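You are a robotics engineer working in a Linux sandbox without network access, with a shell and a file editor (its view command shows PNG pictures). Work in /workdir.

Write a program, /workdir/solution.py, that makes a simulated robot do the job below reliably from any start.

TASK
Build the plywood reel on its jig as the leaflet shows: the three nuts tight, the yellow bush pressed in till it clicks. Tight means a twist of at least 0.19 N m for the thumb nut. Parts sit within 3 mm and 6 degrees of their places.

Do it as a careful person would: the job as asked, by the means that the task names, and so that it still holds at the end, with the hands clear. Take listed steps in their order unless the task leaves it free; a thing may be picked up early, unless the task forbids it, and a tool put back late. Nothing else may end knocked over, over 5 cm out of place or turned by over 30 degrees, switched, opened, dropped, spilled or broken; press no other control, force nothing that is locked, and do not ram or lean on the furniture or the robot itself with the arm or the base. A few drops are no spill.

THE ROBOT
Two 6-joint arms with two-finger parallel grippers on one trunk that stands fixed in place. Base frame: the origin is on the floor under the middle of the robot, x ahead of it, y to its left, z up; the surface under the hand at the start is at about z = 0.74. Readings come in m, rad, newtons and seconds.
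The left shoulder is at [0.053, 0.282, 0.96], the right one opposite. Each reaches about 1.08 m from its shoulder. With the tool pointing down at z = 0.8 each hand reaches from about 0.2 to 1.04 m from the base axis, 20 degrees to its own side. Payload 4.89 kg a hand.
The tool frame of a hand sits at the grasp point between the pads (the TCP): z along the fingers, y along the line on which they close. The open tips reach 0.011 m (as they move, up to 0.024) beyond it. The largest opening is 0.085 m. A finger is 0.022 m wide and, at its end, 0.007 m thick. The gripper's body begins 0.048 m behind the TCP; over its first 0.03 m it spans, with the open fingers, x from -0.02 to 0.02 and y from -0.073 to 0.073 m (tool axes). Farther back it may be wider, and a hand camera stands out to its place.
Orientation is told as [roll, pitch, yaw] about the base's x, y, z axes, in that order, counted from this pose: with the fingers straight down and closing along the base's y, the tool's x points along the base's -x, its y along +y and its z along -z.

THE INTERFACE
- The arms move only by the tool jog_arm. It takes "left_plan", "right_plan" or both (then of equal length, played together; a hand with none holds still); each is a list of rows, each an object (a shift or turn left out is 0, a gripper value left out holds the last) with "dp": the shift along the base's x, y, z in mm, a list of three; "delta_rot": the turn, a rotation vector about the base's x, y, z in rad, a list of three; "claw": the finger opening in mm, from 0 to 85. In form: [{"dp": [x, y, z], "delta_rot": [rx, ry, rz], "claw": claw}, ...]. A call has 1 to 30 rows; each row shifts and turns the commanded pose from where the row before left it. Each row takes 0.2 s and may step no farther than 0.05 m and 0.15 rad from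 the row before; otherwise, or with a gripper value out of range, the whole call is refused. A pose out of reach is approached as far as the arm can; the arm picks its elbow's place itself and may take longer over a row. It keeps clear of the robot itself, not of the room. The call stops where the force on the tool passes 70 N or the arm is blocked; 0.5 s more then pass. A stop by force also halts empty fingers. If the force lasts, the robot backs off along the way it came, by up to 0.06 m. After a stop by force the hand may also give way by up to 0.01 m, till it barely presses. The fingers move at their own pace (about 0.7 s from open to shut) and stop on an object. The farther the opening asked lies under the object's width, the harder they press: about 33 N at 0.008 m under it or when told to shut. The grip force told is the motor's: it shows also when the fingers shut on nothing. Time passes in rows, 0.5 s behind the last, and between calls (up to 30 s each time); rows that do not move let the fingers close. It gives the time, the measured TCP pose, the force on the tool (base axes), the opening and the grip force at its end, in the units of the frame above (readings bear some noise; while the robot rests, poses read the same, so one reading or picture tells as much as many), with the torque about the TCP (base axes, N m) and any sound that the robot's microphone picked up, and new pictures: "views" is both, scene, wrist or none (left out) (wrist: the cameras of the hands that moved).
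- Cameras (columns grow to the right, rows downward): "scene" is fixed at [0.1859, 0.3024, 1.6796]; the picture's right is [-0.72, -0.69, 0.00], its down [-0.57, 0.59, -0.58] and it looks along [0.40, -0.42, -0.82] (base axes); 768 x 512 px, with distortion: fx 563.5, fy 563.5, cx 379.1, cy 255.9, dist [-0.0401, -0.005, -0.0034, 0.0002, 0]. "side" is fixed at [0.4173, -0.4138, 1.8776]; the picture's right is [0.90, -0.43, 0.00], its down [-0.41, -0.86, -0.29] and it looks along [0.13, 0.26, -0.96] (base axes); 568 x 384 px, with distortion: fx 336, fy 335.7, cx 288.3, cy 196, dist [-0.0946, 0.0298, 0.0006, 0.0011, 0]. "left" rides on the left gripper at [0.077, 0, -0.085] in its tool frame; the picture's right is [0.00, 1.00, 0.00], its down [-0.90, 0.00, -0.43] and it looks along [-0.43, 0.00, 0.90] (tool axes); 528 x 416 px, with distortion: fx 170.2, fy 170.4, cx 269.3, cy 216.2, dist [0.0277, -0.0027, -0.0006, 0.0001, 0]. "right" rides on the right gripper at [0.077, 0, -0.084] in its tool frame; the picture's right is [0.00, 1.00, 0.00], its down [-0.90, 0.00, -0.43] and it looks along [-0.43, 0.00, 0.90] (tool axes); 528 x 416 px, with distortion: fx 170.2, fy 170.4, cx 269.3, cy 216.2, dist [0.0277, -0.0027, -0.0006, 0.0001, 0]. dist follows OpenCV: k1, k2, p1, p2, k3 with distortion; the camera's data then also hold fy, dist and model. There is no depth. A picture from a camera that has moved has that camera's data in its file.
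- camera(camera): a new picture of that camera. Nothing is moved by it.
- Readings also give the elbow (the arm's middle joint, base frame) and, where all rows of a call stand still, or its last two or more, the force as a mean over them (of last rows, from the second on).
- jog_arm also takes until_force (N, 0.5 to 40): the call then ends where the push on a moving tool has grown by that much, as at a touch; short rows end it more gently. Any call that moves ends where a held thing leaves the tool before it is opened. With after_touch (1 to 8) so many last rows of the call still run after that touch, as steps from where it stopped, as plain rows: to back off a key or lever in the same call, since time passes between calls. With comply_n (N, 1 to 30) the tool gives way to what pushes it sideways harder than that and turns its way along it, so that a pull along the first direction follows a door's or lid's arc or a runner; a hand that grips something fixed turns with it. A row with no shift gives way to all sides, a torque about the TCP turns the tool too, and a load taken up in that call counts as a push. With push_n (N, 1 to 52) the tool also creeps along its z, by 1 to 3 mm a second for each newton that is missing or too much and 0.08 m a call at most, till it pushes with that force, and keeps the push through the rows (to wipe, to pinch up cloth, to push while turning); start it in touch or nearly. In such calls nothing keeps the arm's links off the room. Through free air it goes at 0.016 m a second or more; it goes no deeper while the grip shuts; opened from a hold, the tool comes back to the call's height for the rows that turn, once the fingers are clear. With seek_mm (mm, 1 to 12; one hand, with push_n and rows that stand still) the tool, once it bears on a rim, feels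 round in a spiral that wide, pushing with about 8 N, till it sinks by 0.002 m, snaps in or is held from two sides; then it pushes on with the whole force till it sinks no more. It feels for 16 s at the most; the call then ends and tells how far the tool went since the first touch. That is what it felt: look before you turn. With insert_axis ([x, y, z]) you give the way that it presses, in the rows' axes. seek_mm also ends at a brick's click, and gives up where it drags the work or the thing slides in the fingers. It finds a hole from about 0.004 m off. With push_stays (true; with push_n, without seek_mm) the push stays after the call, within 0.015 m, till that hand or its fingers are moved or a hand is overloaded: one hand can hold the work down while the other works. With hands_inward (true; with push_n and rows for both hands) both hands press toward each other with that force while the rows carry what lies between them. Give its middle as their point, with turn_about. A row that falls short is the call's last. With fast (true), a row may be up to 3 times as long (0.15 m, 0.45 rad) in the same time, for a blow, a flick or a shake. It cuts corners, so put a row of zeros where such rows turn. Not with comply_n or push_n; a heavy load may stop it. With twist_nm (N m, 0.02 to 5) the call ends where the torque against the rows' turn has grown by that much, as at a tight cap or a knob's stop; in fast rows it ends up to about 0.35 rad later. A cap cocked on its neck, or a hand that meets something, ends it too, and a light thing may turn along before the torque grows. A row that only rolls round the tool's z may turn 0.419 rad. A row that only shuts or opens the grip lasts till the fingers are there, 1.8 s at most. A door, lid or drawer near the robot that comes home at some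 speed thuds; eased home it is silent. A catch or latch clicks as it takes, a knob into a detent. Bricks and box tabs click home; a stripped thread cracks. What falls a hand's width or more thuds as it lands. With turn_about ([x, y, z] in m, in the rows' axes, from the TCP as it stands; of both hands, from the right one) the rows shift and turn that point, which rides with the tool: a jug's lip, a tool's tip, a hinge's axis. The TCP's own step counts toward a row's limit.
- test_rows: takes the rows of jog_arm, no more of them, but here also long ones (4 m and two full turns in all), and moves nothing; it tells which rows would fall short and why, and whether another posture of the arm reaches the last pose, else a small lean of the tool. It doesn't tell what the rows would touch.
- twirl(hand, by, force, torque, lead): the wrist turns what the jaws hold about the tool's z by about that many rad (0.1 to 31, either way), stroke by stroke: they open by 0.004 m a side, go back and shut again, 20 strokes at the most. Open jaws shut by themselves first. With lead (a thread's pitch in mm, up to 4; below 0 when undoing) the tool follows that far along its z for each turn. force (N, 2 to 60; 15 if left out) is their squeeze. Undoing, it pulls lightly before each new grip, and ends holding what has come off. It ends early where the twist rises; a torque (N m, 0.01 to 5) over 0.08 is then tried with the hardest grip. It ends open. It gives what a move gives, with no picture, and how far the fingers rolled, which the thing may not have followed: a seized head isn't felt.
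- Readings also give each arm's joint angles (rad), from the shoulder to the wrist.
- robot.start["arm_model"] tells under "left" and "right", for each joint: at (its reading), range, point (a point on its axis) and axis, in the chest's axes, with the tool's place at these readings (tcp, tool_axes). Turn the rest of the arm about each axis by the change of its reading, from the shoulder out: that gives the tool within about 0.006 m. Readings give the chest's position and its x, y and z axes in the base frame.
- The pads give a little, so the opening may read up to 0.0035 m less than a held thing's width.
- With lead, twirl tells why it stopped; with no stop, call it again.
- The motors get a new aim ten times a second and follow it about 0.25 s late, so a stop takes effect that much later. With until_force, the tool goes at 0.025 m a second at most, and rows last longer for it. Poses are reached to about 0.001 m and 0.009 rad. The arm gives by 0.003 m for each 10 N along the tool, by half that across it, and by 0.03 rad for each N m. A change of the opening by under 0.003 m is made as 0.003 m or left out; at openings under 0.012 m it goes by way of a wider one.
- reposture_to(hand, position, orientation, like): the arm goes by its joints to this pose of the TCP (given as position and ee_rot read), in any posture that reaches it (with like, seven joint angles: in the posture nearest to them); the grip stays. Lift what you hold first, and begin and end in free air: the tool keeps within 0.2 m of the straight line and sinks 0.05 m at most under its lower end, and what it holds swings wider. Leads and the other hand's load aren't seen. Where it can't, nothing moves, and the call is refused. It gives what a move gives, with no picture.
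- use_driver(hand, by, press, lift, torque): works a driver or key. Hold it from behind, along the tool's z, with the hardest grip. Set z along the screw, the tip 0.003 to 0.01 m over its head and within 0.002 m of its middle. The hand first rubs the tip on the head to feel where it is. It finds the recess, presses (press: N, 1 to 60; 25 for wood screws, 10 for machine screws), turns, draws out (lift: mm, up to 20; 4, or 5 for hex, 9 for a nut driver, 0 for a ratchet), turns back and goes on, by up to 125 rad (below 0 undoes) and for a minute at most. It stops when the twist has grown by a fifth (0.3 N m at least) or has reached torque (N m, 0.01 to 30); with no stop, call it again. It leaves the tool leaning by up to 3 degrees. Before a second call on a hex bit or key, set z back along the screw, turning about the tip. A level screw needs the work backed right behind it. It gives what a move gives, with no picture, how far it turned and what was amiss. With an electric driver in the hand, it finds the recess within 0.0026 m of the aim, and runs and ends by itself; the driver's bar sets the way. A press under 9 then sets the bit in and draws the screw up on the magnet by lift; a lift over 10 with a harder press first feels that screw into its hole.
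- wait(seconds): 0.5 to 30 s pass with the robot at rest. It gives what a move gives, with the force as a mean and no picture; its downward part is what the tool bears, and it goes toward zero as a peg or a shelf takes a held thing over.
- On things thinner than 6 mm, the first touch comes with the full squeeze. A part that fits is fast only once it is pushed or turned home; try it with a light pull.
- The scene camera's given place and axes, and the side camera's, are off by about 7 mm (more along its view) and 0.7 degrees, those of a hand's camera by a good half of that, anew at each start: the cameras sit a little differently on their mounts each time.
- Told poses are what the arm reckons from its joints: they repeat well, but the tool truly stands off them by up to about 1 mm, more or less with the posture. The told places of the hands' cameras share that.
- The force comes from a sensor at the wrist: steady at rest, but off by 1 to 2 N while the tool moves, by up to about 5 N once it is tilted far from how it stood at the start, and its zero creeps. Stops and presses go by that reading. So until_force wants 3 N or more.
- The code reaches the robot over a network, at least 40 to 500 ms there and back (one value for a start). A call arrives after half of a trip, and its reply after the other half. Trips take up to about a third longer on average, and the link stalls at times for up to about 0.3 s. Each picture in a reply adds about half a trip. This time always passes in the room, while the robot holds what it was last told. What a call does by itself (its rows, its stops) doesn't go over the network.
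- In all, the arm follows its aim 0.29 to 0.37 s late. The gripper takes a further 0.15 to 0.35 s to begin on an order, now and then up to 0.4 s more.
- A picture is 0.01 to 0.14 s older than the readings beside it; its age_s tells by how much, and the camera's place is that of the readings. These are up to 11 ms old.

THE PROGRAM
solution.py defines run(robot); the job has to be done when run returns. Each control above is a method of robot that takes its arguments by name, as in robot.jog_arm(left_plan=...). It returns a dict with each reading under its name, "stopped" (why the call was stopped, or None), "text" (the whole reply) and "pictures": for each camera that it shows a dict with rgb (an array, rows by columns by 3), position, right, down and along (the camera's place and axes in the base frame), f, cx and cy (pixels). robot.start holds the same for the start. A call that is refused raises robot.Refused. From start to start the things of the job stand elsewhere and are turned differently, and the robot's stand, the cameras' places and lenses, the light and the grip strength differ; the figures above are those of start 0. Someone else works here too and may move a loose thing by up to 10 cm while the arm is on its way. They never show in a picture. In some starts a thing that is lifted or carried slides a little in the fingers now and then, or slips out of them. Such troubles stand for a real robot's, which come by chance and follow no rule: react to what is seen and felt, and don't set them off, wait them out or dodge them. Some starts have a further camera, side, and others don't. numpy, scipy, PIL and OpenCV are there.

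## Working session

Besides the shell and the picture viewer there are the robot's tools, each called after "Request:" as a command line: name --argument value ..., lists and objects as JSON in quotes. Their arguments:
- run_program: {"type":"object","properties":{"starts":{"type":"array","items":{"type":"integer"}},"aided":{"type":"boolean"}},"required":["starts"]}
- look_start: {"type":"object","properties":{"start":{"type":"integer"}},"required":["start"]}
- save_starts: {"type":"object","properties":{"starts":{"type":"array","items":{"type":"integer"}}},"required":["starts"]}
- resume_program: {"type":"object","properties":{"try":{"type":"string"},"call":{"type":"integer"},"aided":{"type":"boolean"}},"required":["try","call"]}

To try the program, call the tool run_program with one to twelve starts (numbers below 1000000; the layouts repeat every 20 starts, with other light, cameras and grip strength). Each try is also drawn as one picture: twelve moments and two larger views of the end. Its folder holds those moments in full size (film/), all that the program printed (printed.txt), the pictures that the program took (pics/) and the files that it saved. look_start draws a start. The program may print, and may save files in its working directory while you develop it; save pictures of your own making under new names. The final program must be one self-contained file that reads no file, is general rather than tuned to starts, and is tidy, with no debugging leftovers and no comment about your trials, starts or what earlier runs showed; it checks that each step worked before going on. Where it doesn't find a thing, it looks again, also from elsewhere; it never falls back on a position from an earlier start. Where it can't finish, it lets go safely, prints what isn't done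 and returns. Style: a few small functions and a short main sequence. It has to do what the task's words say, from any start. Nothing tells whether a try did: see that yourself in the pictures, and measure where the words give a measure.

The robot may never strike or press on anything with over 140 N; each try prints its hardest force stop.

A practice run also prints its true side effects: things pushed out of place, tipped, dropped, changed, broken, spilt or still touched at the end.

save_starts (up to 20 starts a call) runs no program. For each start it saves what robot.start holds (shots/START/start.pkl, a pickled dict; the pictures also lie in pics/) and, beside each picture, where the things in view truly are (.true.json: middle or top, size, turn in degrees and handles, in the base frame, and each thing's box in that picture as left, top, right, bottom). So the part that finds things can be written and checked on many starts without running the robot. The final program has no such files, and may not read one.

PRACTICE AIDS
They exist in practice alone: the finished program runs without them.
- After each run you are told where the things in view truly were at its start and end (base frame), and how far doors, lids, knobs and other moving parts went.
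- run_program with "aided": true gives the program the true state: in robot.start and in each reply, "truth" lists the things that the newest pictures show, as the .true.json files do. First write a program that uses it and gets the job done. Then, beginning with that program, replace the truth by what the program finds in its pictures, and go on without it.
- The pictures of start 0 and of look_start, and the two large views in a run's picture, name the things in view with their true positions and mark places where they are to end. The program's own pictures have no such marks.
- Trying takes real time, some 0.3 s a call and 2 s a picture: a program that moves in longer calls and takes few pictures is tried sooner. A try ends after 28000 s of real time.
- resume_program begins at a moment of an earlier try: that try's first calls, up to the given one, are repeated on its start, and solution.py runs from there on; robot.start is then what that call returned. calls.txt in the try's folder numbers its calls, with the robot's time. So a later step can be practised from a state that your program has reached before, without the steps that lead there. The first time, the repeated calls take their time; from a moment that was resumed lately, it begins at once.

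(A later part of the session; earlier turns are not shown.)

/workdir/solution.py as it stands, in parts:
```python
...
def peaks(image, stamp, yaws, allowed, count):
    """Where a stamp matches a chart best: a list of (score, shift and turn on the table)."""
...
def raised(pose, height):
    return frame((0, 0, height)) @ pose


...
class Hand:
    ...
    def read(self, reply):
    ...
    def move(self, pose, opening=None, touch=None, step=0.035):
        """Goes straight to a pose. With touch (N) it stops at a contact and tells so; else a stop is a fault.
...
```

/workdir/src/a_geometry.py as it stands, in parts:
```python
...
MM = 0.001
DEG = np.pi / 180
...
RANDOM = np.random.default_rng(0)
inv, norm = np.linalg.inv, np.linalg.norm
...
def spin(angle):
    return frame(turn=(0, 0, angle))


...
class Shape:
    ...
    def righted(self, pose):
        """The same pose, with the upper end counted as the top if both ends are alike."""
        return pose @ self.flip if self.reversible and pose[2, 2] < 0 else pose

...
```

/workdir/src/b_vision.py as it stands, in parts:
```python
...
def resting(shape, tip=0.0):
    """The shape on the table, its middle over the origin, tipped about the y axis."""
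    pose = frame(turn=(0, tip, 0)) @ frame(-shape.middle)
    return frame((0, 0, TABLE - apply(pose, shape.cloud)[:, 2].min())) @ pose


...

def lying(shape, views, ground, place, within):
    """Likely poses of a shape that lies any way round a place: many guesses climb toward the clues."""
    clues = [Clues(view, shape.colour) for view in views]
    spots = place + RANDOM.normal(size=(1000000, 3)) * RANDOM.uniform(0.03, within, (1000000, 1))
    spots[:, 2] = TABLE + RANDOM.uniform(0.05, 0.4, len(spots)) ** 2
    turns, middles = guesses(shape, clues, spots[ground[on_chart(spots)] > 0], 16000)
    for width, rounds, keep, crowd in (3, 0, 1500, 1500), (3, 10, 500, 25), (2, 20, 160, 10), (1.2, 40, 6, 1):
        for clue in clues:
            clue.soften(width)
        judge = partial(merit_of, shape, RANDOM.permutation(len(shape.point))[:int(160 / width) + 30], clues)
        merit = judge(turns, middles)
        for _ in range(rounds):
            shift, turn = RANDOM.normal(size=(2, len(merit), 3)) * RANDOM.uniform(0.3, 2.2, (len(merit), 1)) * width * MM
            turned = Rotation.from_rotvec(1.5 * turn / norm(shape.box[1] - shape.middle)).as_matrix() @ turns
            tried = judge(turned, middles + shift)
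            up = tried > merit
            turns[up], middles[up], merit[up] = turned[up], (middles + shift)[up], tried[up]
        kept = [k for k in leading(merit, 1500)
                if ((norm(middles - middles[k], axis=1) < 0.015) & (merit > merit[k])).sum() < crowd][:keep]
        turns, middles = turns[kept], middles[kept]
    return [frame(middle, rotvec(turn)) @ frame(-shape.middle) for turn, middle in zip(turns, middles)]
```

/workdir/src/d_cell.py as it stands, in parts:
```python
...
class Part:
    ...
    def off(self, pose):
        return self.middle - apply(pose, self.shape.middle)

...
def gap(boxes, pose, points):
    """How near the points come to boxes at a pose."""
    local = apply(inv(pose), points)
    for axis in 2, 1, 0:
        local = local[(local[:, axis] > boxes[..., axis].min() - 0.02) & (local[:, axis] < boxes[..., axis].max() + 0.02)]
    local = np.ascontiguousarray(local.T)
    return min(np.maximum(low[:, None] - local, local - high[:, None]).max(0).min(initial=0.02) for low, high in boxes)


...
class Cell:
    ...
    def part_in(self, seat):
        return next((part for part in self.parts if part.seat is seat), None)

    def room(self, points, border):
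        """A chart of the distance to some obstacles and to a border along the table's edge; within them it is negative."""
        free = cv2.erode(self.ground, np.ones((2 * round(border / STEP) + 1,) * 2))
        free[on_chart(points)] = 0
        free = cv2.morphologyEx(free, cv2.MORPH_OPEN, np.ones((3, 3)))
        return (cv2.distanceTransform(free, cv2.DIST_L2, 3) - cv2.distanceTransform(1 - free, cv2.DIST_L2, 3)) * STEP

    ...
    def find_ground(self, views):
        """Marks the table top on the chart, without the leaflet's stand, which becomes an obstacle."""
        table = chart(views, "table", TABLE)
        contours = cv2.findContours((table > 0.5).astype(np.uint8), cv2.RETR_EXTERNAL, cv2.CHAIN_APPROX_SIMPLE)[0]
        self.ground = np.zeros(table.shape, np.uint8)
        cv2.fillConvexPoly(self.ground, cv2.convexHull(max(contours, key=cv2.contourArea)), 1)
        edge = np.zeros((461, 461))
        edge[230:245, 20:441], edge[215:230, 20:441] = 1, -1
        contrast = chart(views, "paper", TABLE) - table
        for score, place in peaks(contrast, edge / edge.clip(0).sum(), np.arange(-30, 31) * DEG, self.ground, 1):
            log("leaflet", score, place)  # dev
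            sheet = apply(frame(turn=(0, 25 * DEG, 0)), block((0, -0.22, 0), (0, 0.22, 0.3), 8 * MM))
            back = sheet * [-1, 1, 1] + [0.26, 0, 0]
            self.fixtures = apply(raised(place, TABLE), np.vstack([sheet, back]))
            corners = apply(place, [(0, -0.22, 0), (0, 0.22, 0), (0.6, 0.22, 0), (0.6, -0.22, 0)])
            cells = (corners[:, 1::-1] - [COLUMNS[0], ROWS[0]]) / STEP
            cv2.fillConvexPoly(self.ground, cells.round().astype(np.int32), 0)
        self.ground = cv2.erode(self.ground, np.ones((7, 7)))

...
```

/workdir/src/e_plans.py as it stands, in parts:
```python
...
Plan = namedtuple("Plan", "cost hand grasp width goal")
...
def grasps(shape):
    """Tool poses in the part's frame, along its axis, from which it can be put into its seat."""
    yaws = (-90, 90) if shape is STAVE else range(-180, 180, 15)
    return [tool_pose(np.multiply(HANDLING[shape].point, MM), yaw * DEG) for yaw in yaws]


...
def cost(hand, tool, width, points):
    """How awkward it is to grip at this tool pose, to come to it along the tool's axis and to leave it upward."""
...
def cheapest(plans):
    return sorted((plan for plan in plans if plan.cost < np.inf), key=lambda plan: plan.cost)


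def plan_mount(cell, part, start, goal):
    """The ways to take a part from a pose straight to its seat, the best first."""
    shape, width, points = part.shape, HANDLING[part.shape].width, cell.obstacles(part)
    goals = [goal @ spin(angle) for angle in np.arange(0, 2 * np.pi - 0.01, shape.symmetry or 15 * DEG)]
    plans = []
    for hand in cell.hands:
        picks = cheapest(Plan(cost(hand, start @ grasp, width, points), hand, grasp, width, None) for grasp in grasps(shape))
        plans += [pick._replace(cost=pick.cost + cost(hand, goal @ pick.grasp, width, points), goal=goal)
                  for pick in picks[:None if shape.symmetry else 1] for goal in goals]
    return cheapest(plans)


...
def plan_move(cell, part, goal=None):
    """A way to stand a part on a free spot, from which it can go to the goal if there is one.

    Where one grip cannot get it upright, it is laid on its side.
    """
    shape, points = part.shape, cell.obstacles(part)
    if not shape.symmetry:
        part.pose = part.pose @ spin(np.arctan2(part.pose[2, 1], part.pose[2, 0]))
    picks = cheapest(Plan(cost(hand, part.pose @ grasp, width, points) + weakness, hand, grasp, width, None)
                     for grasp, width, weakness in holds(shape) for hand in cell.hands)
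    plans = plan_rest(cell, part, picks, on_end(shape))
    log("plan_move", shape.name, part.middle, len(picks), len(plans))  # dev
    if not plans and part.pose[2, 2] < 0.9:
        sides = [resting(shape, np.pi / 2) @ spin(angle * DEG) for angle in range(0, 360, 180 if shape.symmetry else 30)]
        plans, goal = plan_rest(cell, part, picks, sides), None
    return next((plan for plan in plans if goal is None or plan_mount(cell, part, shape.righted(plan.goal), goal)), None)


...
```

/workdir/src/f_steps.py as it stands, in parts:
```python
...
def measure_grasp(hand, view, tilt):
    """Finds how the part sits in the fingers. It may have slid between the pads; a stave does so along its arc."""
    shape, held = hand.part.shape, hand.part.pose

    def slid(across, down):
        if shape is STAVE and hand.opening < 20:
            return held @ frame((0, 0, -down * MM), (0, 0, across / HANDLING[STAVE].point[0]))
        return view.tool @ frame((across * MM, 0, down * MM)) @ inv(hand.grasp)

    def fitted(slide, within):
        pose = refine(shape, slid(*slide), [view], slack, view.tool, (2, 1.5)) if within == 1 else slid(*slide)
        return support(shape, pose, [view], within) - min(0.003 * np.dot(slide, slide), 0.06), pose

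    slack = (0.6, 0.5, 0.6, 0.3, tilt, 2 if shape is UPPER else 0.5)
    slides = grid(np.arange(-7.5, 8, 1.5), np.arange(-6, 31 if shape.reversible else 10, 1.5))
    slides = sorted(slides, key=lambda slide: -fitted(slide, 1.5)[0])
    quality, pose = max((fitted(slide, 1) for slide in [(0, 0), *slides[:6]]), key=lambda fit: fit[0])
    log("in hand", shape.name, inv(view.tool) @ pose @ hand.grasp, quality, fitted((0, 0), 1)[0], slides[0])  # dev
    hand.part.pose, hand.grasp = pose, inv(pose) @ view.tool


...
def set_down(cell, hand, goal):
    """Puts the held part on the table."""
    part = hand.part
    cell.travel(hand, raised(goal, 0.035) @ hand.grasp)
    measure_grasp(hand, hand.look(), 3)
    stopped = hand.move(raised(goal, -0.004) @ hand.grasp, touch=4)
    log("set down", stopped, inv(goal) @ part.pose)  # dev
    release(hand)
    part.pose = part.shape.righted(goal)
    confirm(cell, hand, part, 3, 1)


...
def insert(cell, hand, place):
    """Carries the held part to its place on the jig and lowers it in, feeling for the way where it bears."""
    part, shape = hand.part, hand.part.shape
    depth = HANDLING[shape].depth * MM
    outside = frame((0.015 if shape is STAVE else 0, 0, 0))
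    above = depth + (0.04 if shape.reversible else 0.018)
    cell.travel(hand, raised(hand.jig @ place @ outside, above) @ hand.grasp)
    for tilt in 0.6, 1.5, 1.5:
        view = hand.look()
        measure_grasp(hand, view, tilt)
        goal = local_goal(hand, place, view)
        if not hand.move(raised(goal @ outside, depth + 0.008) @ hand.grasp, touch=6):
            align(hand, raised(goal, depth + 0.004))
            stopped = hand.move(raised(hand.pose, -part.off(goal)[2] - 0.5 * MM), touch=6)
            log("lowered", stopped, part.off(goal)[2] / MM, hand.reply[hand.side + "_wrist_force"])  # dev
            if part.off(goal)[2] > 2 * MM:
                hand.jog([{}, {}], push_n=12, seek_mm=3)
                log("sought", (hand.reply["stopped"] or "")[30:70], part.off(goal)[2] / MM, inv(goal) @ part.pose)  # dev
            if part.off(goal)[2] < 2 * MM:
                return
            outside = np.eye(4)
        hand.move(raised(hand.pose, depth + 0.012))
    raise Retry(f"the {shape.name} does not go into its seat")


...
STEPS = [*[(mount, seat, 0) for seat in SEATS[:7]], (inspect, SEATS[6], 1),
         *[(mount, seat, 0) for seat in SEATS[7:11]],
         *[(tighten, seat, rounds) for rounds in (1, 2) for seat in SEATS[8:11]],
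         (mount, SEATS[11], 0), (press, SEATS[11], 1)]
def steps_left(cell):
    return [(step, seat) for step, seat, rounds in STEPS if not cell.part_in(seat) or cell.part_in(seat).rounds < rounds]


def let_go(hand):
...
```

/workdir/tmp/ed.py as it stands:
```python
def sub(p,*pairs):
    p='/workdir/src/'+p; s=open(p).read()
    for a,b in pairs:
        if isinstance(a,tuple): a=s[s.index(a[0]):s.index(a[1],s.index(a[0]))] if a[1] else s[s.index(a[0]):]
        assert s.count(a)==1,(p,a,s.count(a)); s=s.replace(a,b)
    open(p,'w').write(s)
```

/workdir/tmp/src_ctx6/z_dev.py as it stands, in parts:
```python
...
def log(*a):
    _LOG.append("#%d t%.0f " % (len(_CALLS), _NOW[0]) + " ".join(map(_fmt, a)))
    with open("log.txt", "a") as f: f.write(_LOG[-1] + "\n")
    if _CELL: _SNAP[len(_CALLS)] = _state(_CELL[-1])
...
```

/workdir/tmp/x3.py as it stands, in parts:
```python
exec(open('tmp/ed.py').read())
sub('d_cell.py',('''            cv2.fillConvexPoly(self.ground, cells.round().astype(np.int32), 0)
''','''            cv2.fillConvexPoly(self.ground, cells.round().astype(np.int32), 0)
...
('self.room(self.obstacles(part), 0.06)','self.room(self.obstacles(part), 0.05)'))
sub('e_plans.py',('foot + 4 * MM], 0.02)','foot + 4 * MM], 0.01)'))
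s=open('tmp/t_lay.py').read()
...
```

```bash
cd /workdir; cat > tmp/x.py <<'EOF'
exec(open('tmp/ed.py').read())
sub('b_vision.py' if 'def lying' in open('src/b_vision.py').read() else 'a_geometry.py',
 ("""            shift, turn = RANDOM.normal(size=(2, len(merit), 3)) * RANDOM.uniform(0.3, 2.2, (len(merit), 1)) * width * MM
""","""            stride = RANDOM.uniform(0.3, 2.2, (len(merit), 1)) * width * MM
            shift, turn = RANDOM.normal(size=(2, len(merit), 3)) * stride
"""))
sub('d_cell.py',
 ("""    for axis in 2, 1, 0:
        local = local[(local[:, axis] > boxes[..., axis].min() - 0.02) & (local[:, axis] < boxes[..., axis].max() + 0.02)]
""","""    for k in 2, 1, 0:
        local = local[(local[:, k] > boxes[..., k].min() - 0.02) & (local[:, k] < boxes[..., k].max() + 0.02)]
"""),
 ('"""A chart of the distance to some obstacles and to a border along the table\'s edge; within them it is negative."""',
  '"""A chart of the distance to some obstacles and to a border along the table\'s edge, negative within them."""'))
sub('e_plans.py',
 ("""        picks = cheapest(Plan(cost(hand, start @ grasp, width, points), hand, grasp, width, None) for grasp in grasps(shape))
""","""        picks = cheapest(Plan(cost(hand, start @ grasp, width, points), hand, grasp, width, None)
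                         for grasp in grasps(shape))
"""),
 ("""        sides = [resting(shape, np.pi / 2) @ spin(angle * DEG) for angle in range(0, 360, 180 if shape.symmetry else 30)]
""","""        rolls = range(0, 360, 180 if shape.symmetry else 30)
        sides = [resting(shape, np.pi / 2) @ spin(roll * DEG) for roll in rolls]
"""),
 ("""    return next((plan for plan in plans if goal is None or plan_mount(cell, part, shape.righted(plan.goal), goal)), None)
""","""    useful = (plan for plan in plans if goal is None or plan_mount(cell, part, shape.righted(plan.goal), goal))
    return next(useful, None)
"""))
sub('f_steps.py',
 ("""    stopped = hand.move(raised(goal, -0.004) @ hand.grasp, touch=4)
    log("set down", stopped, inv(goal) @ part.pose)  # dev
""","""    hand.move(raised(goal, -0.004) @ hand.grasp, touch=4)
    log("set down", bool(hand.reply["stopped"]), inv(goal) @ part.pose)  # dev
"""),
 ("""            stopped = hand.move(raised(hand.pose, -part.off(goal)[2] - 0.5 * MM), touch=6)
            log("lowered", stopped, ""","""            hand.move(raised(hand.pose, -part.off(goal)[2] - 0.5 * MM), touch=6)
            log("lowered", bool(hand.reply["stopped"]), """),
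 ("""    return [(step, seat) for step, seat, rounds in STEPS if not cell.part_in(seat) or cell.part_in(seat).rounds < rounds]
""","""    return [(step, seat) for step, seat, rounds in STEPS
            if not cell.part_in(seat) or cell.part_in(seat).rounds < rounds]
"""))
EOF
python3 tmp/x.py; python3 build.py final; awk 'length>120{print FILENAME": "FNR": "length}' solution.py
cat > tmp/lint.py <<'EOF'
import ast,re,sys
src=open('/workdir/solution.py').read(); t=ast.parse(src)
names=[n.id for n in ast.walk(t) if isinstance(n,ast.Name) and isinstance(n.ctx,ast.Load)]+[n.attr for n in ast.walk(t) if isinstance(n,ast.Attribute) and isinstance(n.ctx,ast.Load)]
S=set(names)
for n in ast.walk(t):
    if isinstance(n,(ast.FunctionDef,ast.ClassDef)) and n.name not in S and not n.name.startswith('__'): print('unused def',n.name)
    if isinstance(n,(ast.Import,ast.ImportFrom)):
        for a in n.names:
            if (a.asname or a.name) not in S: print('unused import',a.name)
    if isinstance(n,ast.Attribute) and isinstance(n.ctx,ast.Store) and n.attr not in S: print('unused attr',n.attr)
    if isinstance(n,ast.FunctionDef):
        st={m.id for m in ast.walk(n) if isinstance(m,ast.Name) and isinstance(m.ctx,ast.Store)}|{a.arg for a in n.args.args}
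        ld={m.id for m in ast.walk(n) if isinstance(m,ast.Name) and isinstance(m.ctx,ast.Load)}
        for v in st-ld-{'_','self'}: print('unused local',n.name,v)
for n in t.body:
    if isinstance(n,ast.Assign):
        for m in ast.walk(n):
            if isinstance(m,ast.Name) and isinstance(m.ctx,ast.Store) and m.id not in S: print('unused global',m.id)
print('log' , re.findall(r'\blog\(.*',src))
EOF
python3 tmp/lint.py; python3 build.py
```

```text
1427 lines
unused local measure_grasp quality
unused def run
unused local find_ground score
log ['log(blur(rgb, 0.7) + 8), -1, 0)']
1509 lines
```

```bash
cd /workdir; cat > tmp/x.py <<'EOF'
exec(open('tmp/ed.py').read())
sub('f_steps.py',
 ("    quality, pose = max((fitted(slide, 1)","    _, pose = max((fitted(slide, 1)"),
 ("@ hand.grasp, quality, fitted((0, 0), 1)[0]","@ hand.grasp, _, fitted((0, 0), 1)[0]"))
sub('d_cell.py',
 ("        for score, place in peaks(contrast","        for _, place in peaks(contrast"),
 ('log("leaflet", score, place)','log("leaflet", _, place)'))
EOF
python3 tmp/x.py; python3 build.py final; python3 tmp/lint.py; cp solution.py tmp/final_v1.py; python3 build.py
```

```text
1427 lines
unused def run
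log ['log(blur(rgb, 0.7) + 8), -1, 0)']
1509 lines
```

Request:
run_program --starts '[132,133,134,135,136,137,138,139,140,141,142,143]'

```text
start 132: the program ran to its end; ended at 2132 s after 627 calls; force stops 0; side effects: none; picture: runs/023_start132/film.png
truly, at the start (base frame, m): barrel stave middle [0.573, 0.295, 0.796], turned 0.0 degrees; barrel stave middle [0.573, 0.195, 0.796], turned 0.0 degrees; barrel stave middle [0.635, 0.295, 0.796], turned 0.0 degrees; barrel stave middle [0.635, 0.195, 0.796], turned 0.0 degrees; barrel stave middle [0.697, 0.295, 0.796], turned 0.0 degrees; barrel stave middle [0.697, 0.195, 0.796], turned 0.0 degrees; arbor tube middle [0.521, 0.314, 0.79], turned 177.0 degrees; upper reel flange middle [0.683, -0.398, 0.759], turned -109.0 degrees; thumb nut middle [0.444, -0.186, 0.75], turned 42.0 degrees; thumb nut middle [0.463, -0.086, 0.75], turned 67.0 degrees; thumb nut middle [0.483, -0.317, 0.75], turned 118.0 degrees; arbor bush middle [0.492, 0.163, 0.752], turned 90.0 degrees; lower reel flange middle [0.625, -0.05, 0.818], turned -90.0 degrees
truly, at the end (base frame, m): barrel stave middle [0.682, -0.018, 0.806], turned 30.0 degrees; barrel stave middle [0.625, -0.117, 0.806], turned -91.0 degrees; barrel stave middle [0.568, -0.084, 0.806], turned -150.0 degrees; barrel stave middle [0.567, -0.018, 0.806], turned 150.0 degrees; barrel stave middle [0.625, 0.015, 0.806], turned 90.0 degrees; barrel stave middle [0.682, -0.084, 0.806], turned -30.0 degrees; arbor tube middle [0.626, -0.051, 0.806], turned 175.0 degrees; upper reel flange middle [0.626, -0.051, 0.869], turned -90.0 degrees; thumb nut middle [0.68, -0.051, 0.878], turned 1.0 degrees; thumb nut middle [0.598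, -0.099, 0.878], turned 14.0 degrees; thumb nut middle [0.598, -0.003, 0.878], turned 115.0 degrees; arbor bush middle [0.626, -0.051, 0.886], turned 89.0 degrees
RETRY 108 the stave slipped out of the fingers
RETRY 273 the stave is not in the fingers as it should be
RETRY 322 the stave slipped out of the fingers
The reel is built.
retries 3 real 3222 s

start 133: the program ran to its end; ended at 2023 s after 723 calls; force stops 0; side effects: dm stave4 on the floor; picture: runs/023_start133/film.png
truly, at the start (base frame, m): barrel stave middle [0.573, 0.295, 0.796], turned 0.0 degrees; barrel stave middle [0.573, 0.195, 0.796], turned 0.0 degrees; barrel stave middle [0.635, 0.295, 0.796], turned 0.0 degrees; barrel stave middle [0.635, 0.195, 0.796], turned 0.0 degrees; barrel stave middle [0.697, 0.295, 0.796], turned 0.0 degrees; barrel stave middle [0.697, 0.195, 0.796], turned 0.0 degrees; arbor tube middle [0.58, 0.114, 0.79], turned -54.0 degrees; upper reel flange middle [0.785, -0.421, 0.759], turned 177.0 degrees; thumb nut middle [0.461, -0.036, 0.75], turned 13.0 degrees; thumb nut middle [0.549, -0.231, 0.75], turned 129.0 degrees; thumb nut middle [0.601, -0.202, 0.751], turned 90.0 degrees; arbor bush middle [0.493, 0.227, 0.752], turned -170.0 degrees; lower reel flange middle [0.625, -0.05, 0.818], turned -90.0 degrees
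truly, at the end (base frame, m): barrel stave middle [0.624, 0.016, 0.806], turned 91.0 degrees; barrel stave middle [0.682, -0.016, 0.806], turned 30.0 degrees; barrel stave middle [0.567, -0.083, 0.806], turned -150.0 degrees; barrel stave middle [0.625, -0.116, 0.806], turned -90.0 degrees; barrel stave middle [0.273, -0.099, 0.009], turned 177.0 degrees; barrel stave middle [0.682, -0.083, 0.806], turned -30.0 degrees; arbor tube middle [0.626, -0.05, 0.806], turned -103.0 degrees; upper reel flange middle [0.785, -0.421, 0.759], turned 177.0 degrees; thumb nut middle [0.461, -0.036, 0.75], turned 13.0 degrees; thumb nut middle [0.549, -0.231, 0.75], turned 129.0 degrees; thumb nut middle [0.601, -0.202, 0.751], turned 90.0 degrees; arbor bush middle [0.493, 0.227, 0.752], turned -170.0 degrees
RETRY 59 the tube slipped out of the fingers
RETRY 204 the stave slipped out of the fingers
RETRY 359 no stave is found that a hand can take to its place
RETRY 477 no stave is found that a hand can take to its place
RETRY 597 no stave is found that a hand can take to its place
RETRY 720 no stave is found that a hand can take to its place
Stopped: no stave is found that a hand can take to its place
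Not done: mount stave 6, inspect stave 6, mount upper flange, mount nut 1, mount nut 2, mount nut 3, tighten nut 1, tighten nut 2, tighten nut 3, mount bush, press bush
retries 6 real 2579 s

start 134: the program ran to its end; ended at 1540 s after 485 calls; force stops 0; side effects: none; picture: runs/023_start134/film.png
truly, at the start (base frame, m): barrel stave middle [0.573, 0.195, 0.796], turned 0.0 degrees; barrel stave middle [0.573, 0.095, 0.796], turned 0.0 degrees; barrel stave middle [0.635, 0.195, 0.796], turned 0.0 degrees; barrel stave middle [0.635, 0.095, 0.796], turned 0.0 degrees; barrel stave middle [0.697, 0.195, 0.796], turned 0.0 degrees; barrel stave middle [0.697, 0.095, 0.796], turned 0.0 degrees; arbor tube middle [0.464, 0.244, 0.79], turned 101.0 degrees; upper reel flange middle [0.648, -0.574, 0.759], turned 5.0 degrees; thumb nut middle [0.449, -0.108, 0.75], turned 63.0 degrees; thumb nut middle [0.484, -0.343, 0.75], turned -70.0 degrees; thumb nut middle [0.728, -0.329, 0.75], turned 137.0 degrees; arbor bush middle [0.593, 0.01, 0.752], turned 173.0 degrees; lower reel flange middle [0.625, -0.15, 0.818], turned -90.0 degrees
truly, at the end (base frame, m): barrel stave middle [0.567, -0.118, 0.806], turned 150.0 degrees; barrel stave middle [0.682, -0.117, 0.806], turned 30.0 degrees; barrel stave middle [0.624, -0.084, 0.806], turned 90.0 degrees; barrel stave middle [0.624, -0.217, 0.806], turned -91.0 degrees; barrel stave middle [0.567, -0.184, 0.806], turned -150.0 degrees; barrel stave middle [0.681, -0.184, 0.806], turned -30.0 degrees; arbor tube middle [0.625, -0.151, 0.806], turned 98.0 degrees; upper reel flange middle [0.625, -0.151, 0.869], turned 30.0 degrees; thumb nut middle [0.597, -0.198, 0.878],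 turned 57.0 degrees; thumb nut middle [0.597, -0.103, 0.878], turned -131.0 degrees; thumb nut middle [0.68, -0.151, 0.878], turned 111.0 degrees; arbor bush middle [0.625, -0.151, 0.886], turned 84.0 degrees
RETRY 58 the tube slipped out of the fingers
The reel is built.
retries 1 real 2537 s

start 135: the program ran to its end; ended at 1758 s after 524 calls; force stops 0; side effects: none; picture: runs/023_start135/film.png
truly, at the start (base frame, m): barrel stave middle [0.723, 0.295, 0.796], turned 0.0 degrees; barrel stave middle [0.723, 0.195, 0.796], turned 0.0 degrees; barrel stave middle [0.785, 0.295, 0.796], turned 0.0 degrees; barrel stave middle [0.785, 0.195, 0.796], turned 0.0 degrees; barrel stave middle [0.847, 0.295, 0.796], turned 0.0 degrees; barrel stave middle [0.847, 0.195, 0.796], turned 0.0 degrees; arbor tube middle [0.791, 0.107, 0.79], turned -66.0 degrees; upper reel flange middle [0.841, -0.334, 0.759], turned -171.0 degrees; thumb nut middle [0.6, -0.085, 0.75], turned -176.0 degrees; thumb nut middle [0.637, -0.273, 0.75], turned 64.0 degrees; thumb nut middle [0.657, -0.358, 0.75], turned 10.0 degrees; arbor bush middle [0.637, 0.344, 0.752], turned 178.0 degrees; lower reel flange middle [0.775, -0.05, 0.818], turned -90.0 degrees
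truly, at the end (base frame, m): barrel stave middle [0.719, -0.017, 0.806], turned 150.0 degrees; barrel stave middle [0.833, -0.083, 0.806], turned -30.0 degrees; barrel stave middle [0.775, 0.017, 0.806], turned 91.0 degrees; barrel stave middle [0.833, -0.017, 0.806], turned 31.0 degrees; barrel stave middle [0.718, -0.082, 0.806], turned -150.0 degrees; barrel stave middle [0.776, -0.115, 0.806], turned -90.0 degrees; arbor tube middle [0.776, -0.05, 0.806], turned -66.0 degrees; upper reel flange middle [0.776, -0.05, 0.869], turned 150.0 degrees; thumb nut middle [0.748, -0.097, 0.878], turned 119.0 degrees; thumb nut middle [0.831, -0.05, 0.878], turned 49.0 degrees; thumb nut middle [0.748, -0.002, 0.878], turned -27.0 degrees; arbor bush middle [0.776, -0.05, 0.886], turned 173.0 degrees
RETRY 182 the stave slipped out of the fingers
RETRY 225 no stave is found that a hand can take to its place
The reel is built.
retries 2 real 2764 s

start 136: the program ran to its end; ended at 1469 s after 408 calls; force stops 0; side effects: none; picture: runs/023_start136/film.png
truly, at the start (base frame, m): barrel stave middle [0.673, 0.295, 0.796], turned 0.0 degrees; barrel stave middle [0.673, 0.195, 0.796], turned 0.0 degrees; barrel stave middle [0.735, 0.295, 0.796], turned 0.0 degrees; barrel stave middle [0.735, 0.195, 0.796], turned 0.0 degrees; barrel stave middle [0.797, 0.295, 0.796], turned 0.0 degrees; barrel stave middle [0.797, 0.195, 0.796], turned 0.0 degrees; arbor tube middle [0.594, 0.204, 0.79], turned -144.0 degrees; upper reel flange middle [0.672, -0.426, 0.759], turned 172.0 degrees; thumb nut middle [0.561, -0.137, 0.75], turned -167.0 degrees; thumb nut middle [0.565, -0.089, 0.75], turned -120.0 degrees; thumb nut middle [0.639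, -0.22, 0.75], turned -32.0 degrees; arbor bush middle [0.586, 0.112, 0.752], turned -174.0 degrees; lower reel flange middle [0.725, -0.05, 0.818], turned -90.0 degrees
truly, at the end (base frame, m): barrel stave middle [0.668, -0.017, 0.806], turned 150.0 degrees; barrel stave middle [0.782, -0.016, 0.806], turned 30.0 degrees; barrel stave middle [0.725, 0.016, 0.806], turned 91.0 degrees; barrel stave middle [0.725, -0.116, 0.806], turned -90.0 degrees; barrel stave middle [0.668, -0.083, 0.806], turned -151.0 degrees; barrel stave middle [0.783, -0.083, 0.806], turned -30.0 degrees; arbor tube middle [0.725, -0.05, 0.806], turned -145.0 degrees; upper reel flange middle [0.726, -0.049, 0.869], turned 150.0 degrees; thumb nut middle [0.78, -0.05, 0.878], turned -164.0 degrees; thumb nut middle [0.698, -0.097, 0.878], turned -171.0 degrees; thumb nut middle [0.698, -0.002, 0.878], turned -119.0 degrees; arbor bush middle [0.726, -0.049, 0.886], turned -173.0 degrees
The reel is built.
retries 0 real 2391 s

start 137: the program ran to its end; ended at 1386 s after 414 calls; force stops 0; side effects: none; picture: runs/023_start137/film.png
truly, at the start (base frame, m): barrel stave middle [0.573, 0.295, 0.796], turned 0.0 degrees; barrel stave middle [0.573, 0.195, 0.796], turned 0.0 degrees; barrel stave middle [0.635, 0.295, 0.796], turned 0.0 degrees; barrel stave middle [0.635, 0.195, 0.796], turned 0.0 degrees; barrel stave middle [0.697, 0.295, 0.796], turned 0.0 degrees; barrel stave middle [0.697, 0.195, 0.796], turned 0.0 degrees; arbor tube middle [0.569, 0.398, 0.79], turned -136.0 degrees; upper reel flange middle [0.652, -0.432, 0.759], turned 100.0 degrees; thumb nut middle [0.45, -0.102, 0.75], turned -113.0 degrees; thumb nut middle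 [0.623, -0.211, 0.75], turned -78.0 degrees; thumb nut middle [0.429, -0.465, 0.75], turned -110.0 degrees; arbor bush middle [0.769, 0.156, 0.752], turned -42.0 degrees; lower reel flange middle [0.625, -0.05, 0.818], turned -90.0 degrees; leaflet middle [0.96, -0.144, 0.873], turned -81.0 degrees
truly, at the end (base frame, m): barrel stave middle [0.567, -0.018, 0.806], turned 150.0 degrees; barrel stave middle [0.682, -0.017, 0.806], turned 30.0 degrees; barrel stave middle [0.625, 0.016, 0.806], turned 91.0 degrees; barrel stave middle [0.625, -0.116, 0.806], turned -90.0 degrees; barrel stave middle [0.568, -0.084, 0.806], turned -150.0 degrees; barrel stave middle [0.682, -0.084, 0.806], turned -30.0 degrees; arbor tube middle [0.625, -0.05, 0.806], turned -136.0 degrees; upper reel flange middle [0.625, -0.05, 0.869], turned 150.0 degrees; thumb nut middle [0.68, -0.051, 0.878], turned 178.0 degrees; thumb nut middle [0.597, -0.098, 0.878], turned -81.0 degrees; thumb nut middle [0.597, -0.003, 0.878], turned -168.0 degrees; arbor bush middle [0.624, -0.05, 0.886], turned -39.0 degrees
The reel is built.
retries 0 real 2425 s

start 138: the program ran to its end; ended at 1432 s after 424 calls; force stops 0; side effects: none; picture: runs/023_start138/film.png
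truly, at the start (base frame, m): barrel stave middle [0.623, 0.345, 0.796], turned 0.0 degrees; barrel stave middle [0.623, 0.245, 0.796], turned 0.0 degrees; barrel stave middle [0.685, 0.345, 0.796], turned 0.0 degrees; barrel stave middle [0.685, 0.245, 0.796], turned 0.0 degrees; barrel stave middle [0.747, 0.345, 0.796], turned 0.0 degrees; barrel stave middle [0.747, 0.245, 0.796], turned 0.0 degrees; arbor tube middle [0.537, 0.338, 0.79], turned 42.0 degrees; upper reel flange middle [0.719, -0.434, 0.759], turned 12.0 degrees; thumb nut middle [0.645, -0.182, 0.75], turned 3.0 degrees; thumb nut middle [0.617, -0.25, 0.75], turned -158.0 degrees; thumb nut middle [0.502, 0.051, 0.75], turned -99.0 degrees; arbor bush middle [0.599, 0.168, 0.752], turned -25.0 degrees; lower reel flange middle [0.675, 0.0, 0.818], turned -90.0 degrees; leaflet middle [0.993, -0.077, 0.873], turned -88.0 degrees
truly, at the end (base frame, m): barrel stave middle [0.619, 0.033, 0.806], turned 150.0 degrees; barrel stave middle [0.733, 0.033, 0.806], turned 31.0 degrees; barrel stave middle [0.675, 0.066, 0.806], turned 90.0 degrees; barrel stave middle [0.675, -0.066, 0.806], turned -90.0 degrees; barrel stave middle [0.618, -0.034, 0.806], turned -150.0 degrees; barrel stave middle [0.732, -0.033, 0.806], turned -30.0 degrees; arbor tube middle [0.676, 0.0, 0.806], turned 44.0 degrees; upper reel flange middle [0.675, 0.0, 0.869], turned 30.0 degrees; thumb nut middle [0.731, 0.0, 0.878], turned -82.0 degrees; thumb nut middle [0.648, 0.047, 0.878], turned 114.0 degrees; thumb nut middle [0.648, -0.048, 0.878], turned -148.0 degrees; arbor bush middle [0.675, 0.0, 0.886], turned 79.0 degrees
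The reel is built.
retries 0 real 2467 s

start 139: the program ran to its end; ended at 1481 s after 415 calls; force stops 0; side effects: none; picture: runs/023_start139/film.png
truly, at the start (base frame, m): barrel stave middle [0.623, 0.345, 0.796], turned 0.0 degrees; barrel stave middle [0.623, 0.245, 0.796], turned 0.0 degrees; barrel stave middle [0.685, 0.345, 0.796], turned 0.0 degrees; barrel stave middle [0.685, 0.245, 0.796], turned 0.0 degrees; barrel stave middle [0.747, 0.345, 0.796], turned 0.0 degrees; barrel stave middle [0.747, 0.245, 0.796], turned 0.0 degrees; arbor tube middle [0.515, 0.044, 0.79], turned -56.0 degrees; upper reel flange middle [0.745, -0.34, 0.759], turned -77.0 degrees; thumb nut middle [0.514, -0.151, 0.75], turned 40.0 degrees; thumb nut middle [0.549, -0.295, 0.75], turned -64.0 degrees; thumb nut middle [0.506, -0.216, 0.75], turned -50.0 degrees; arbor bush middle [0.608, 0.434, 0.752], turned -20.0 degrees; lower reel flange middle [0.675, 0.0, 0.818], turned -90.0 degrees
truly, at the end (base frame, m): barrel stave middle [0.618, 0.032, 0.806], turned 150.0 degrees; barrel stave middle [0.733, 0.033, 0.806], turned 30.0 degrees; barrel stave middle [0.675, 0.066, 0.806], turned 90.0 degrees; barrel stave middle [0.675, -0.066, 0.806], turned -90.0 degrees; barrel stave middle [0.618, -0.033, 0.806], turned -150.0 degrees; barrel stave middle [0.733, -0.034, 0.806], turned -30.0 degrees; arbor tube middle [0.676, 0.0, 0.806], turned -54.0 degrees; upper reel flange middle [0.677, 0.0, 0.869], turned -90.0 degrees; thumb nut middle [0.731, 0.0, 0.878], turned -23.0 degrees; thumb nut middle [0.648, -0.048, 0.878], turned -121.0 degrees; thumb nut middle [0.648, 0.047, 0.878], turned -87.0 degrees; arbor bush middle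 [0.677, 0.0, 0.886], turned 42.0 degrees
The reel is built.
retries 0 real 2420 s

start 140: the program ran to its end; ended at 1856 s after 614 calls; force stops 0; side effects: none; picture: runs/023_start140/film.png
truly, at the start (base frame, m): barrel stave middle [0.623, 0.195, 0.796], turned 0.0 degrees; barrel stave middle [0.623, 0.095, 0.796], turned 0.0 degrees; barrel stave middle [0.685, 0.195, 0.796], turned 0.0 degrees; barrel stave middle [0.685, 0.095, 0.796], turned 0.0 degrees; barrel stave middle [0.747, 0.195, 0.796], turned 0.0 degrees; barrel stave middle [0.747, 0.095, 0.796], turned 0.0 degrees; arbor tube middle [0.518, 0.24, 0.79], turned 137.0 degrees; upper reel flange middle [0.763, -0.527, 0.759], turned -179.0 degrees; thumb nut middle [0.562, -0.368, 0.75], turned 157.0 degrees; thumb nut middle [0.633, -0.359, 0.75], turned -23.0 degrees; thumb nut middle [0.502, -0.405, 0.75], turned -139.0 degrees; arbor bush middle [0.525, 0.066, 0.752], turned -97.0 degrees; lower reel flange middle [0.675, -0.15, 0.818], turned -90.0 degrees
truly, at the end (base frame, m): barrel stave middle [0.564, 0.225, 0.758], turned -146.0 degrees; barrel stave middle [0.657, 0.109, 0.767], turned 149.0 degrees; barrel stave middle [0.731, -0.117, 0.806], turned 30.0 degrees; barrel stave middle [0.731, -0.184, 0.806], turned -30.0 degrees; barrel stave middle [0.618, -0.183, 0.806], turned -150.0 degrees; barrel stave middle [0.674, -0.216, 0.806], turned -90.0 degrees; arbor tube middle [0.674, -0.15, 0.806], turned 137.0 degrees; upper reel flange middle [0.763, -0.527, 0.759], turned -179.0 degrees; thumb nut middle [0.562, -0.368, 0.75], turned 157.0 degrees; thumb nut middle [0.633, -0.359, 0.75], turned -23.0 degrees; thumb nut middle [0.502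, -0.405, 0.75], turned -139.0 degrees; arbor bush middle [0.525, 0.066, 0.752], turned -97.0 degrees
RETRY 82 the stave slipped out of the fingers
RETRY 170 the stave slipped out of the fingers
RETRY 262 the stave is not in the fingers as it should be
RETRY 313 the stave slipped out of the fingers
RETRY 362 the stave is not in the fingers as it should be
RETRY 467 the stave is not in the fingers as it should be
RETRY 515 the stave is not in the fingers as it should be
RETRY 563 the stave is not in the fingers as it should be
RETRY 609 the stave is not in the fingers as it should be
Stopped: the stave is not in the fingers as it should be
Not done: mount stave 5, mount stave 6, inspect stave 6, mount upper flange, mount nut 1, mount nut 2, mount nut 3, tighten nut 1, tighten nut 2, tighten nut 3, mount bush, press bush
retries 9 real 2688 s

start 141: the program ran to its end; ended at 1380 s after 412 calls; force stops 0; side effects: none; picture: runs/023_start141/film.png
truly, at the start (base frame, m): barrel stave middle [0.523, 0.295, 0.796], turned 0.0 degrees; barrel stave middle [0.523, 0.195, 0.796], turned 0.0 degrees; barrel stave middle [0.585, 0.295, 0.796], turned 0.0 degrees; barrel stave middle [0.585, 0.195, 0.796], turned 0.0 degrees; barrel stave middle [0.647, 0.295, 0.796], turned 0.0 degrees; barrel stave middle [0.647, 0.195, 0.796], turned 0.0 degrees; arbor tube middle [0.457, 0.322, 0.79], turned 95.0 degrees; upper reel flange middle [0.618, -0.342, 0.759], turned -83.0 degrees; thumb nut middle [0.744, -0.099, 0.75], turned 106.0 degrees; thumb nut middle [0.426, -0.403, 0.75], turned -2.0 degrees; thumb nut middle [0.404, -0.211, 0.75], turned 87.0 degrees; arbor bush middle [0.469, 0.19, 0.752], turned 42.0 degrees; lower reel flange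 middle [0.575, -0.05, 0.818], turned -90.0 degrees; leaflet middle [0.918, -0.073, 0.873], turned -91.0 degrees
truly, at the end (base frame, m): barrel stave middle [0.518, -0.016, 0.806], turned 149.0 degrees; barrel stave middle [0.632, -0.016, 0.806], turned 30.0 degrees; barrel stave middle [0.575, 0.016, 0.806], turned 90.0 degrees; barrel stave middle [0.575, -0.116, 0.806], turned -90.0 degrees; barrel stave middle [0.517, -0.083, 0.806], turned -150.0 degrees; barrel stave middle [0.632, -0.083, 0.806], turned -30.0 degrees; arbor tube middle [0.575, -0.049, 0.806], turned 98.0 degrees; upper reel flange middle [0.576, -0.049, 0.869], turned -90.0 degrees; thumb nut middle [0.548, -0.097, 0.878], turned 138.0 degrees; thumb nut middle [0.548, -0.002, 0.878], turned -24.0 degrees; thumb nut middle [0.63, -0.049, 0.878], turned 51.0 degrees; arbor bush middle [0.576, -0.049, 0.886], turned 46.0 degrees
The reel is built.
retries 0 real 2371 s

start 142: the program ran to its end; ended at 1142 s after 469 calls; force stops 0; side effects: none; picture: runs/023_start142/film.png
truly, at the start (base frame, m): barrel stave middle [0.623, 0.395, 0.796], turned 0.0 degrees; barrel stave middle [0.623, 0.295, 0.796], turned 0.0 degrees; barrel stave middle [0.685, 0.395, 0.796], turned 0.0 degrees; barrel stave middle [0.685, 0.295, 0.796], turned 0.0 degrees; barrel stave middle [0.747, 0.395, 0.796], turned 0.0 degrees; barrel stave middle [0.747, 0.295, 0.796], turned 0.0 degrees; arbor tube middle [0.501, 0.133, 0.79], turned 174.0 degrees; upper reel flange middle [0.729, -0.297, 0.759], turned 176.0 degrees; thumb nut middle [0.509, -0.086, 0.75], turned -109.0 degrees; thumb nut middle [0.549, -0.307, 0.75], turned 0.0 degrees; thumb nut middle [0.625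, -0.125, 0.75], turned 44.0 degrees; arbor bush middle [0.803, 0.413, 0.752], turned 12.0 degrees; lower reel flange middle [0.675, 0.05, 0.818], turned -90.0 degrees
truly, at the end (base frame, m): 
RETRY 293 the nut slipped out of the fingers
RETRY 337 no nut is found that a hand can take to its place
RETRY 382 no nut is found that a hand can take to its place
RETRY 423 no nut is found that a hand can take to its place
RETRY 466 no nut is found that a hand can take to its place
Stopped: no nut is found that a hand can take to its place
Not done: mount nut 3, tighten nut 1, tighten nut 2, tighten nut 3, mount bush, press bush
retries 5 real 1797 s

start 143: the program ran to its end; ended at 1153 s after 393 calls; force stops 0; side effects: none; picture: runs/023_start143/film.png
truly, at the start (base frame, m): barrel stave middle [0.573, 0.345, 0.796], turned 0.0 degrees; barrel stave middle [0.573, 0.245, 0.796], turned 0.0 degrees; barrel stave middle [0.635, 0.345, 0.796], turned 0.0 degrees; barrel stave middle [0.635, 0.245, 0.796], turned 0.0 degrees; barrel stave middle [0.697, 0.345, 0.796], turned 0.0 degrees; barrel stave middle [0.697, 0.245, 0.796], turned 0.0 degrees; arbor tube middle [0.456, 0.291, 0.79], turned -171.0 degrees; upper reel flange middle [0.642, -0.336, 0.759], turned -80.0 degrees; thumb nut middle [0.565, -0.157, 0.75], turned 153.0 degrees; thumb nut middle [0.446, -0.004, 0.75], turned 141.0 degrees; thumb nut middle [0.458, -0.157, 0.75], turned 179.0 degrees; arbor bush middle [0.773, 0.245, 0.752], turned -127.0 degrees; lower reel flange middle [0.625, 0.0, 0.818], turned -90.0 degrees; leaflet middle [0.971, -0.009, 0.873], turned -100.0 degrees
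truly, at the end (base frame, m): barrel stave middle [0.568, 0.033, 0.806], turned 150.0 degrees; barrel stave middle [0.683, 0.033, 0.806], turned 30.0 degrees; barrel stave middle [0.625, 0.066, 0.806], turned 91.0 degrees; barrel stave middle [0.625, -0.066, 0.806], turned -89.0 degrees; barrel stave middle [0.568, -0.034, 0.806], turned -150.0 degrees; barrel stave middle [0.682, -0.032, 0.806], turned -30.0 degrees; arbor tube middle [0.625, 0.0, 0.806], turned -171.0 degrees; upper reel flange middle [0.626, 0.001, 0.869], turned -90.0 degrees; thumb nut middle [0.598, 0.048, 0.878], turned 46.0 degrees; thumb nut middle [0.598, -0.047, 0.884], turned 161.0 degrees; thumb nut middle [0.68, 0.0, 0.878], turned 130.0 degrees; arbor bush middle [0.773, 0.245, 0.752], turned -127.0 degrees; lower reel flange middle [0.625, 0.0, 0.818], turned -90.0 degrees
RETRY 381 the left arm did not get where it was sent
RETRY 384 the left arm did not get where it was sent
RETRY 387 the left arm did not get where it was sent
RETRY 390 the left arm did not get where it was sent
Stopped: the left arm did not get where it was sent
Not done: tighten nut 3, tighten nut 1, tighten nut 2, mount bush, press bush
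retries 4 real 2021 s
```

```bash
cd /workdir; tail -32 runs/023_start143/log.txt | cut -c1-330; cat tmp/calls.py; python3 tmp/calls.py 023_start143 370 393 | cut -c1-260
```

```text
#347 t761 align [-0.6 0.0]
#349 t763 align [0.4 0.2]
#350 t764 lowered True 12.09 (-0.60 -0.70 -0.60)
#351 t768 sought  it sank and bears again, or is held fro 1.29 <-0.6 0.1 1.3|-0.0 -0.3 -0.1>
#354 t771 confirm nut <0.1 1.3 0.0|-0.0 -0.0 0.0> 0.73
#354 t771 STEP tighten nut 1
#359 t785 confirm nut <0.7 1.1 0.6|-0.0 0.0 0.0> 0.60
#361 t855 twirled None <680.0 1.0 903.8|-179.9 -0.3 0.3> None (fingers rolled: 18.85 strokes: 7)
#362 t918 twirled None <680.6 0.3 901.7|-179.0 -0.8 0.0> None (fingers rolled: 15.708 strokes: 6)
#363 t954 twirled the twist at the wrist rose to the torque asked for <680.4 0.5 901.7|-59.1 -169.7 -1.0> None (fingers rolled: 3.264 strokes: 4)
#367 t963 confirm nut <-0.6 1.1 0.9|-0.0 0.0 0.0> 0.70
#367 t963 STEP tighten nut 2
#370 t968 confirm nut <0.2 0.6 0.2|-0.0 -0.0 0.0> 0.63
#372 t1037 twirled None <597.7 47.7 903.1|-178.2 -16.2 0.8> None (fingers rolled: 18.675 strokes: 7)
#373 t1100 twirled None <597.6 48.6 901.4|-179.1 -16.3 -0.2> None (fingers rolled: 15.708 strokes: 6)
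#374 t1127 twirled the twist at the wrist rose to the torque asked for <598.0 48.7 901.1|-155.7 -90.0 -0.1> None (fingers rolled: 2.391 strokes: 3)
#378 t1135 confirm nut <-0.5 -0.4 -3.0|-0.0 -0.0 0.0> 0.67
#378 t1135 STEP tighten nut 3
#380 t1139 short <-175.9 -503.6 -0.2|0.3 -0.9 -161.5> 0.42 (left hand out of reach, approached as far as the arm can: row 1 (row 1: joint 6 at its end (1 is at the shoulder); short by 0.023 m and 0.122 rad))
#381 t1140 short <-175.2 -503.2 -0.1|0.3 -0.9 -161.5> 0.57 (left hand out of reach, approached as far as the arm can: row 1 (row 1: joint 6 at its end (1 is at the shoulder); short by 0.023 m and 0.122 rad))
#381 t1140 RETRY the left arm did not get where it was sent
#383 t1142 short <-89.5 -372.4 0.2|0.3 -1.0 -167.8> 0.95 (left hand out of reach, approached as far as the arm can: row 1 (row 1: joint 6 at its end (1 is at the shoulder); short by 0.016 m and 0.122 rad))
#384 t1143 short <-89.0 -371.7 0.0|0.4 -1.7 -167.3> 0.71 (left hand out of reach, approached as far as the arm can: row 1 (row 1: joint 6 at its end (1 is at the shoulder); short by 0.016 m and 0.122 rad))
#384 t1143 RETRY the left arm did not get where it was sent
#386 t1145 short <-138.9 -344.1 0.1|0.4 -1.8 -173.6> 0.93 (left hand out of reach, approached as far as the arm can: row 1 (row 1: joint 6 at its end (1 is at the shoulder); short by 0.015 m and 0.122 rad))
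#387 t1146 short <-138.8 -344.0 0.1|0.4 -1.8 -173.6> 1.02 (left hand out of reach, approached as far as the arm can: row 1 (row 1: joint 6 at its end (1 is at the shoulder); short by 0.015 m and 0.122 rad))
#387 t1146 RETRY the left arm did not get where it was sent
#389 t1149 short <-142.4 -341.7 0.1|0.7 -2.4 -174.2> 0.36 (left hand out of reach, approached as far as the arm can: row 1 (row 1: joint 6 at its end (1 is at the shoulder); short by 0.015 m and 0.122 rad))
#390 t1150 short <-142.5 -341.6 0.1|0.7 -2.4 -174.3> 0.57 (left hand out of reach, approached as far as the arm can: row 1 (row 1: joint 6 at its end (1 is at the shoulder); short by 0.015 m and 0.122 rad))
#390 t1150 RETRY the left arm did not get where it was sent
#391 t1151 short <-170.2 -503.7 0.3|0.9 -2.2 -161.0> 0.45 (left hand out of reach, approached as far as the arm can: row 1 (row 1: joint 6 at its end (1 is at the shoulder); short by 0.023 m and 0.122 rad))
#392 t1152 short <-169.7 -503.0 -0.2|0.7 -3.3 -160.5> 0.41 (left hand out of reach, approached as far as the arm can: row 1 (row 1: joint 6 at its end (1 is at the shoulder); short by 0.023 m and 0.122 rad))
import sys,pickle,numpy as np
d=pickle.load(open('/workdir/runs/'+sys.argv[1]+'/log.pkl','rb')); a,b=int(sys.argv[2]),int(sys.argv[3]); name=sys.argv[4] if len(sys.argv)>4 else None
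for i,(n,kw,r) in enumerate(d['calls'],1):
    if a<=i<=b:
        side=kw.get('hand') or ('left' if 'left_plan' in kw else 'right'); rows=kw.get(side+'_plan',[])
        f=lambda v,k=1,p=1:' '.join('%.*f'%(p,x*k) for x in v)
        print(i,side[0],n[:3],len(rows),{k:v for k,v in kw.items() if 'plan' not in k and k!='hand'} or '','p',f(r[side+'_position'],1000),'r',f(r[side+'_ee_rot'],57.3),'o %.1f'%(r[side+'_opening']*1000),'F',f(r[side+'_wrist_force']),r.get('heard') or '',(r['stopped'] or '')[:45],
          [(f(t['centre'],1000,0),t['tilt']) for t in r.get('truth',[]) if name and name in t['name']] or '')
370 l jog 1 {'views': 'wrist'} p 596.7 48.7 941.5 r 0.0 -0.1 -0.1 o 37.4 F 0.2 -0.3 -0.2   
371 l jog 1 {'until_force': 8} p 597.0 49.4 906.9 r 0.0 -0.1 -0.1 o 37.4 F 0.2 0.2 -0.1   
372 l twi 0 {'by': 31, 'force': 25, 'torque': 0.3, 'lead': 1.0} p 597.7 47.7 903.1 r -1.1 -0.4 -169.6 o 38.2 F 0.1 0.1 -0.1   
373 l twi 0 {'by': 31, 'force': 25, 'torque': 0.3, 'lead': 1.0} p 597.6 48.6 901.4 r -0.1 0.1 -169.6 o 37.4 F 0.0 0.4 -0.3   
374 l twi 0 {'by': 31, 'force': 25, 'torque': 0.3, 'lead': 1.0} p 598.0 48.7 901.1 r -0.1 0.1 -120.0 o 37.4 F -0.1 -0.1 0.0  the twist at the wrist rose to the torque ask 
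375 l jog 2  p 598.0 48.7 901.1 r -0.1 0.1 -120.0 o 37.4 F -0.1 -0.2 0.2   
376 l jog 24  p 597.1 45.4 901.4 r -0.7 0.1 161.4 o 37.4 F 0.2 0.6 0.1   
377 l jog 1  p 597.0 45.7 931.0 r -0.7 0.1 161.5 o 37.4 F -0.1 0.0 -0.3   
378 l jog 1 {'views': 'wrist'} p 597.0 45.7 930.9 r -0.7 0.1 161.5 o 37.4 F -0.5 0.2 -0.2   
379 l jog 4  p 596.9 45.7 1059.9 r -0.7 0.1 161.5 o 37.4 F 0.5 0.4 -0.6   
380 l jog 22  p 595.9 46.4 1060.2 r -0.7 0.1 161.5 o 85.3 F 0.4 0.1 -0.1   
381 l jog 22  p 595.2 46.8 1060.1 r -0.7 0.1 161.5 o 85.3 F 0.2 0.2 -0.5   
382 l jog 2  p 594.1 46.2 1100.4 r -0.7 0.1 161.5 o 85.3 F 0.0 0.4 -0.6   
383 l jog 23  p 594.1 46.2 1100.2 r -0.7 0.1 161.5 o 85.3 F 0.4 0.7 -0.5   
384 l jog 23  p 593.6 46.9 1100.4 r -1.2 0.2 161.0 o 85.3 F 0.4 0.5 -0.3   
385 l jog 2  p 592.6 46.3 1140.1 r -1.2 0.2 161.0 o 85.3 F 0.1 -0.2 -1.0   
386 l jog 24  p 592.8 46.3 1140.0 r -1.2 0.2 161.0 o 85.3 F 0.2 -0.1 -0.9   
387 l jog 24  p 592.7 46.4 1140.0 r -1.2 0.2 161.0 o 85.3 F 0.2 -0.1 -1.0   
388 l jog 2  p 592.0 45.2 1180.1 r -1.2 0.3 161.0 o 85.3 F 0.2 -0.1 -0.3   
389 l jog 24  p 591.0 45.7 1180.0 r -1.6 0.4 160.9 o 85.3 F 0.0 0.2 -0.3   
390 l jog 24  p 591.1 45.8 1180.0 r -1.6 0.4 161.0 o 85.3 F 0.5 0.2 -0.2   
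391 l jog 22  p 590.2 46.3 1179.7 r -1.6 0.4 161.0 o 85.3 F 0.2 0.0 -0.4   
392 l jog 22  p 589.7 47.0 1180.2 r -2.3 0.1 160.5 o 85.3 F 0.2 0.3 -0.2   
393 r jog 1  p 419.9 -549.4 1059.9 r 0.0 0.0 -0.1 o 85.3 F -0.1 -0.5 -0.4   
```

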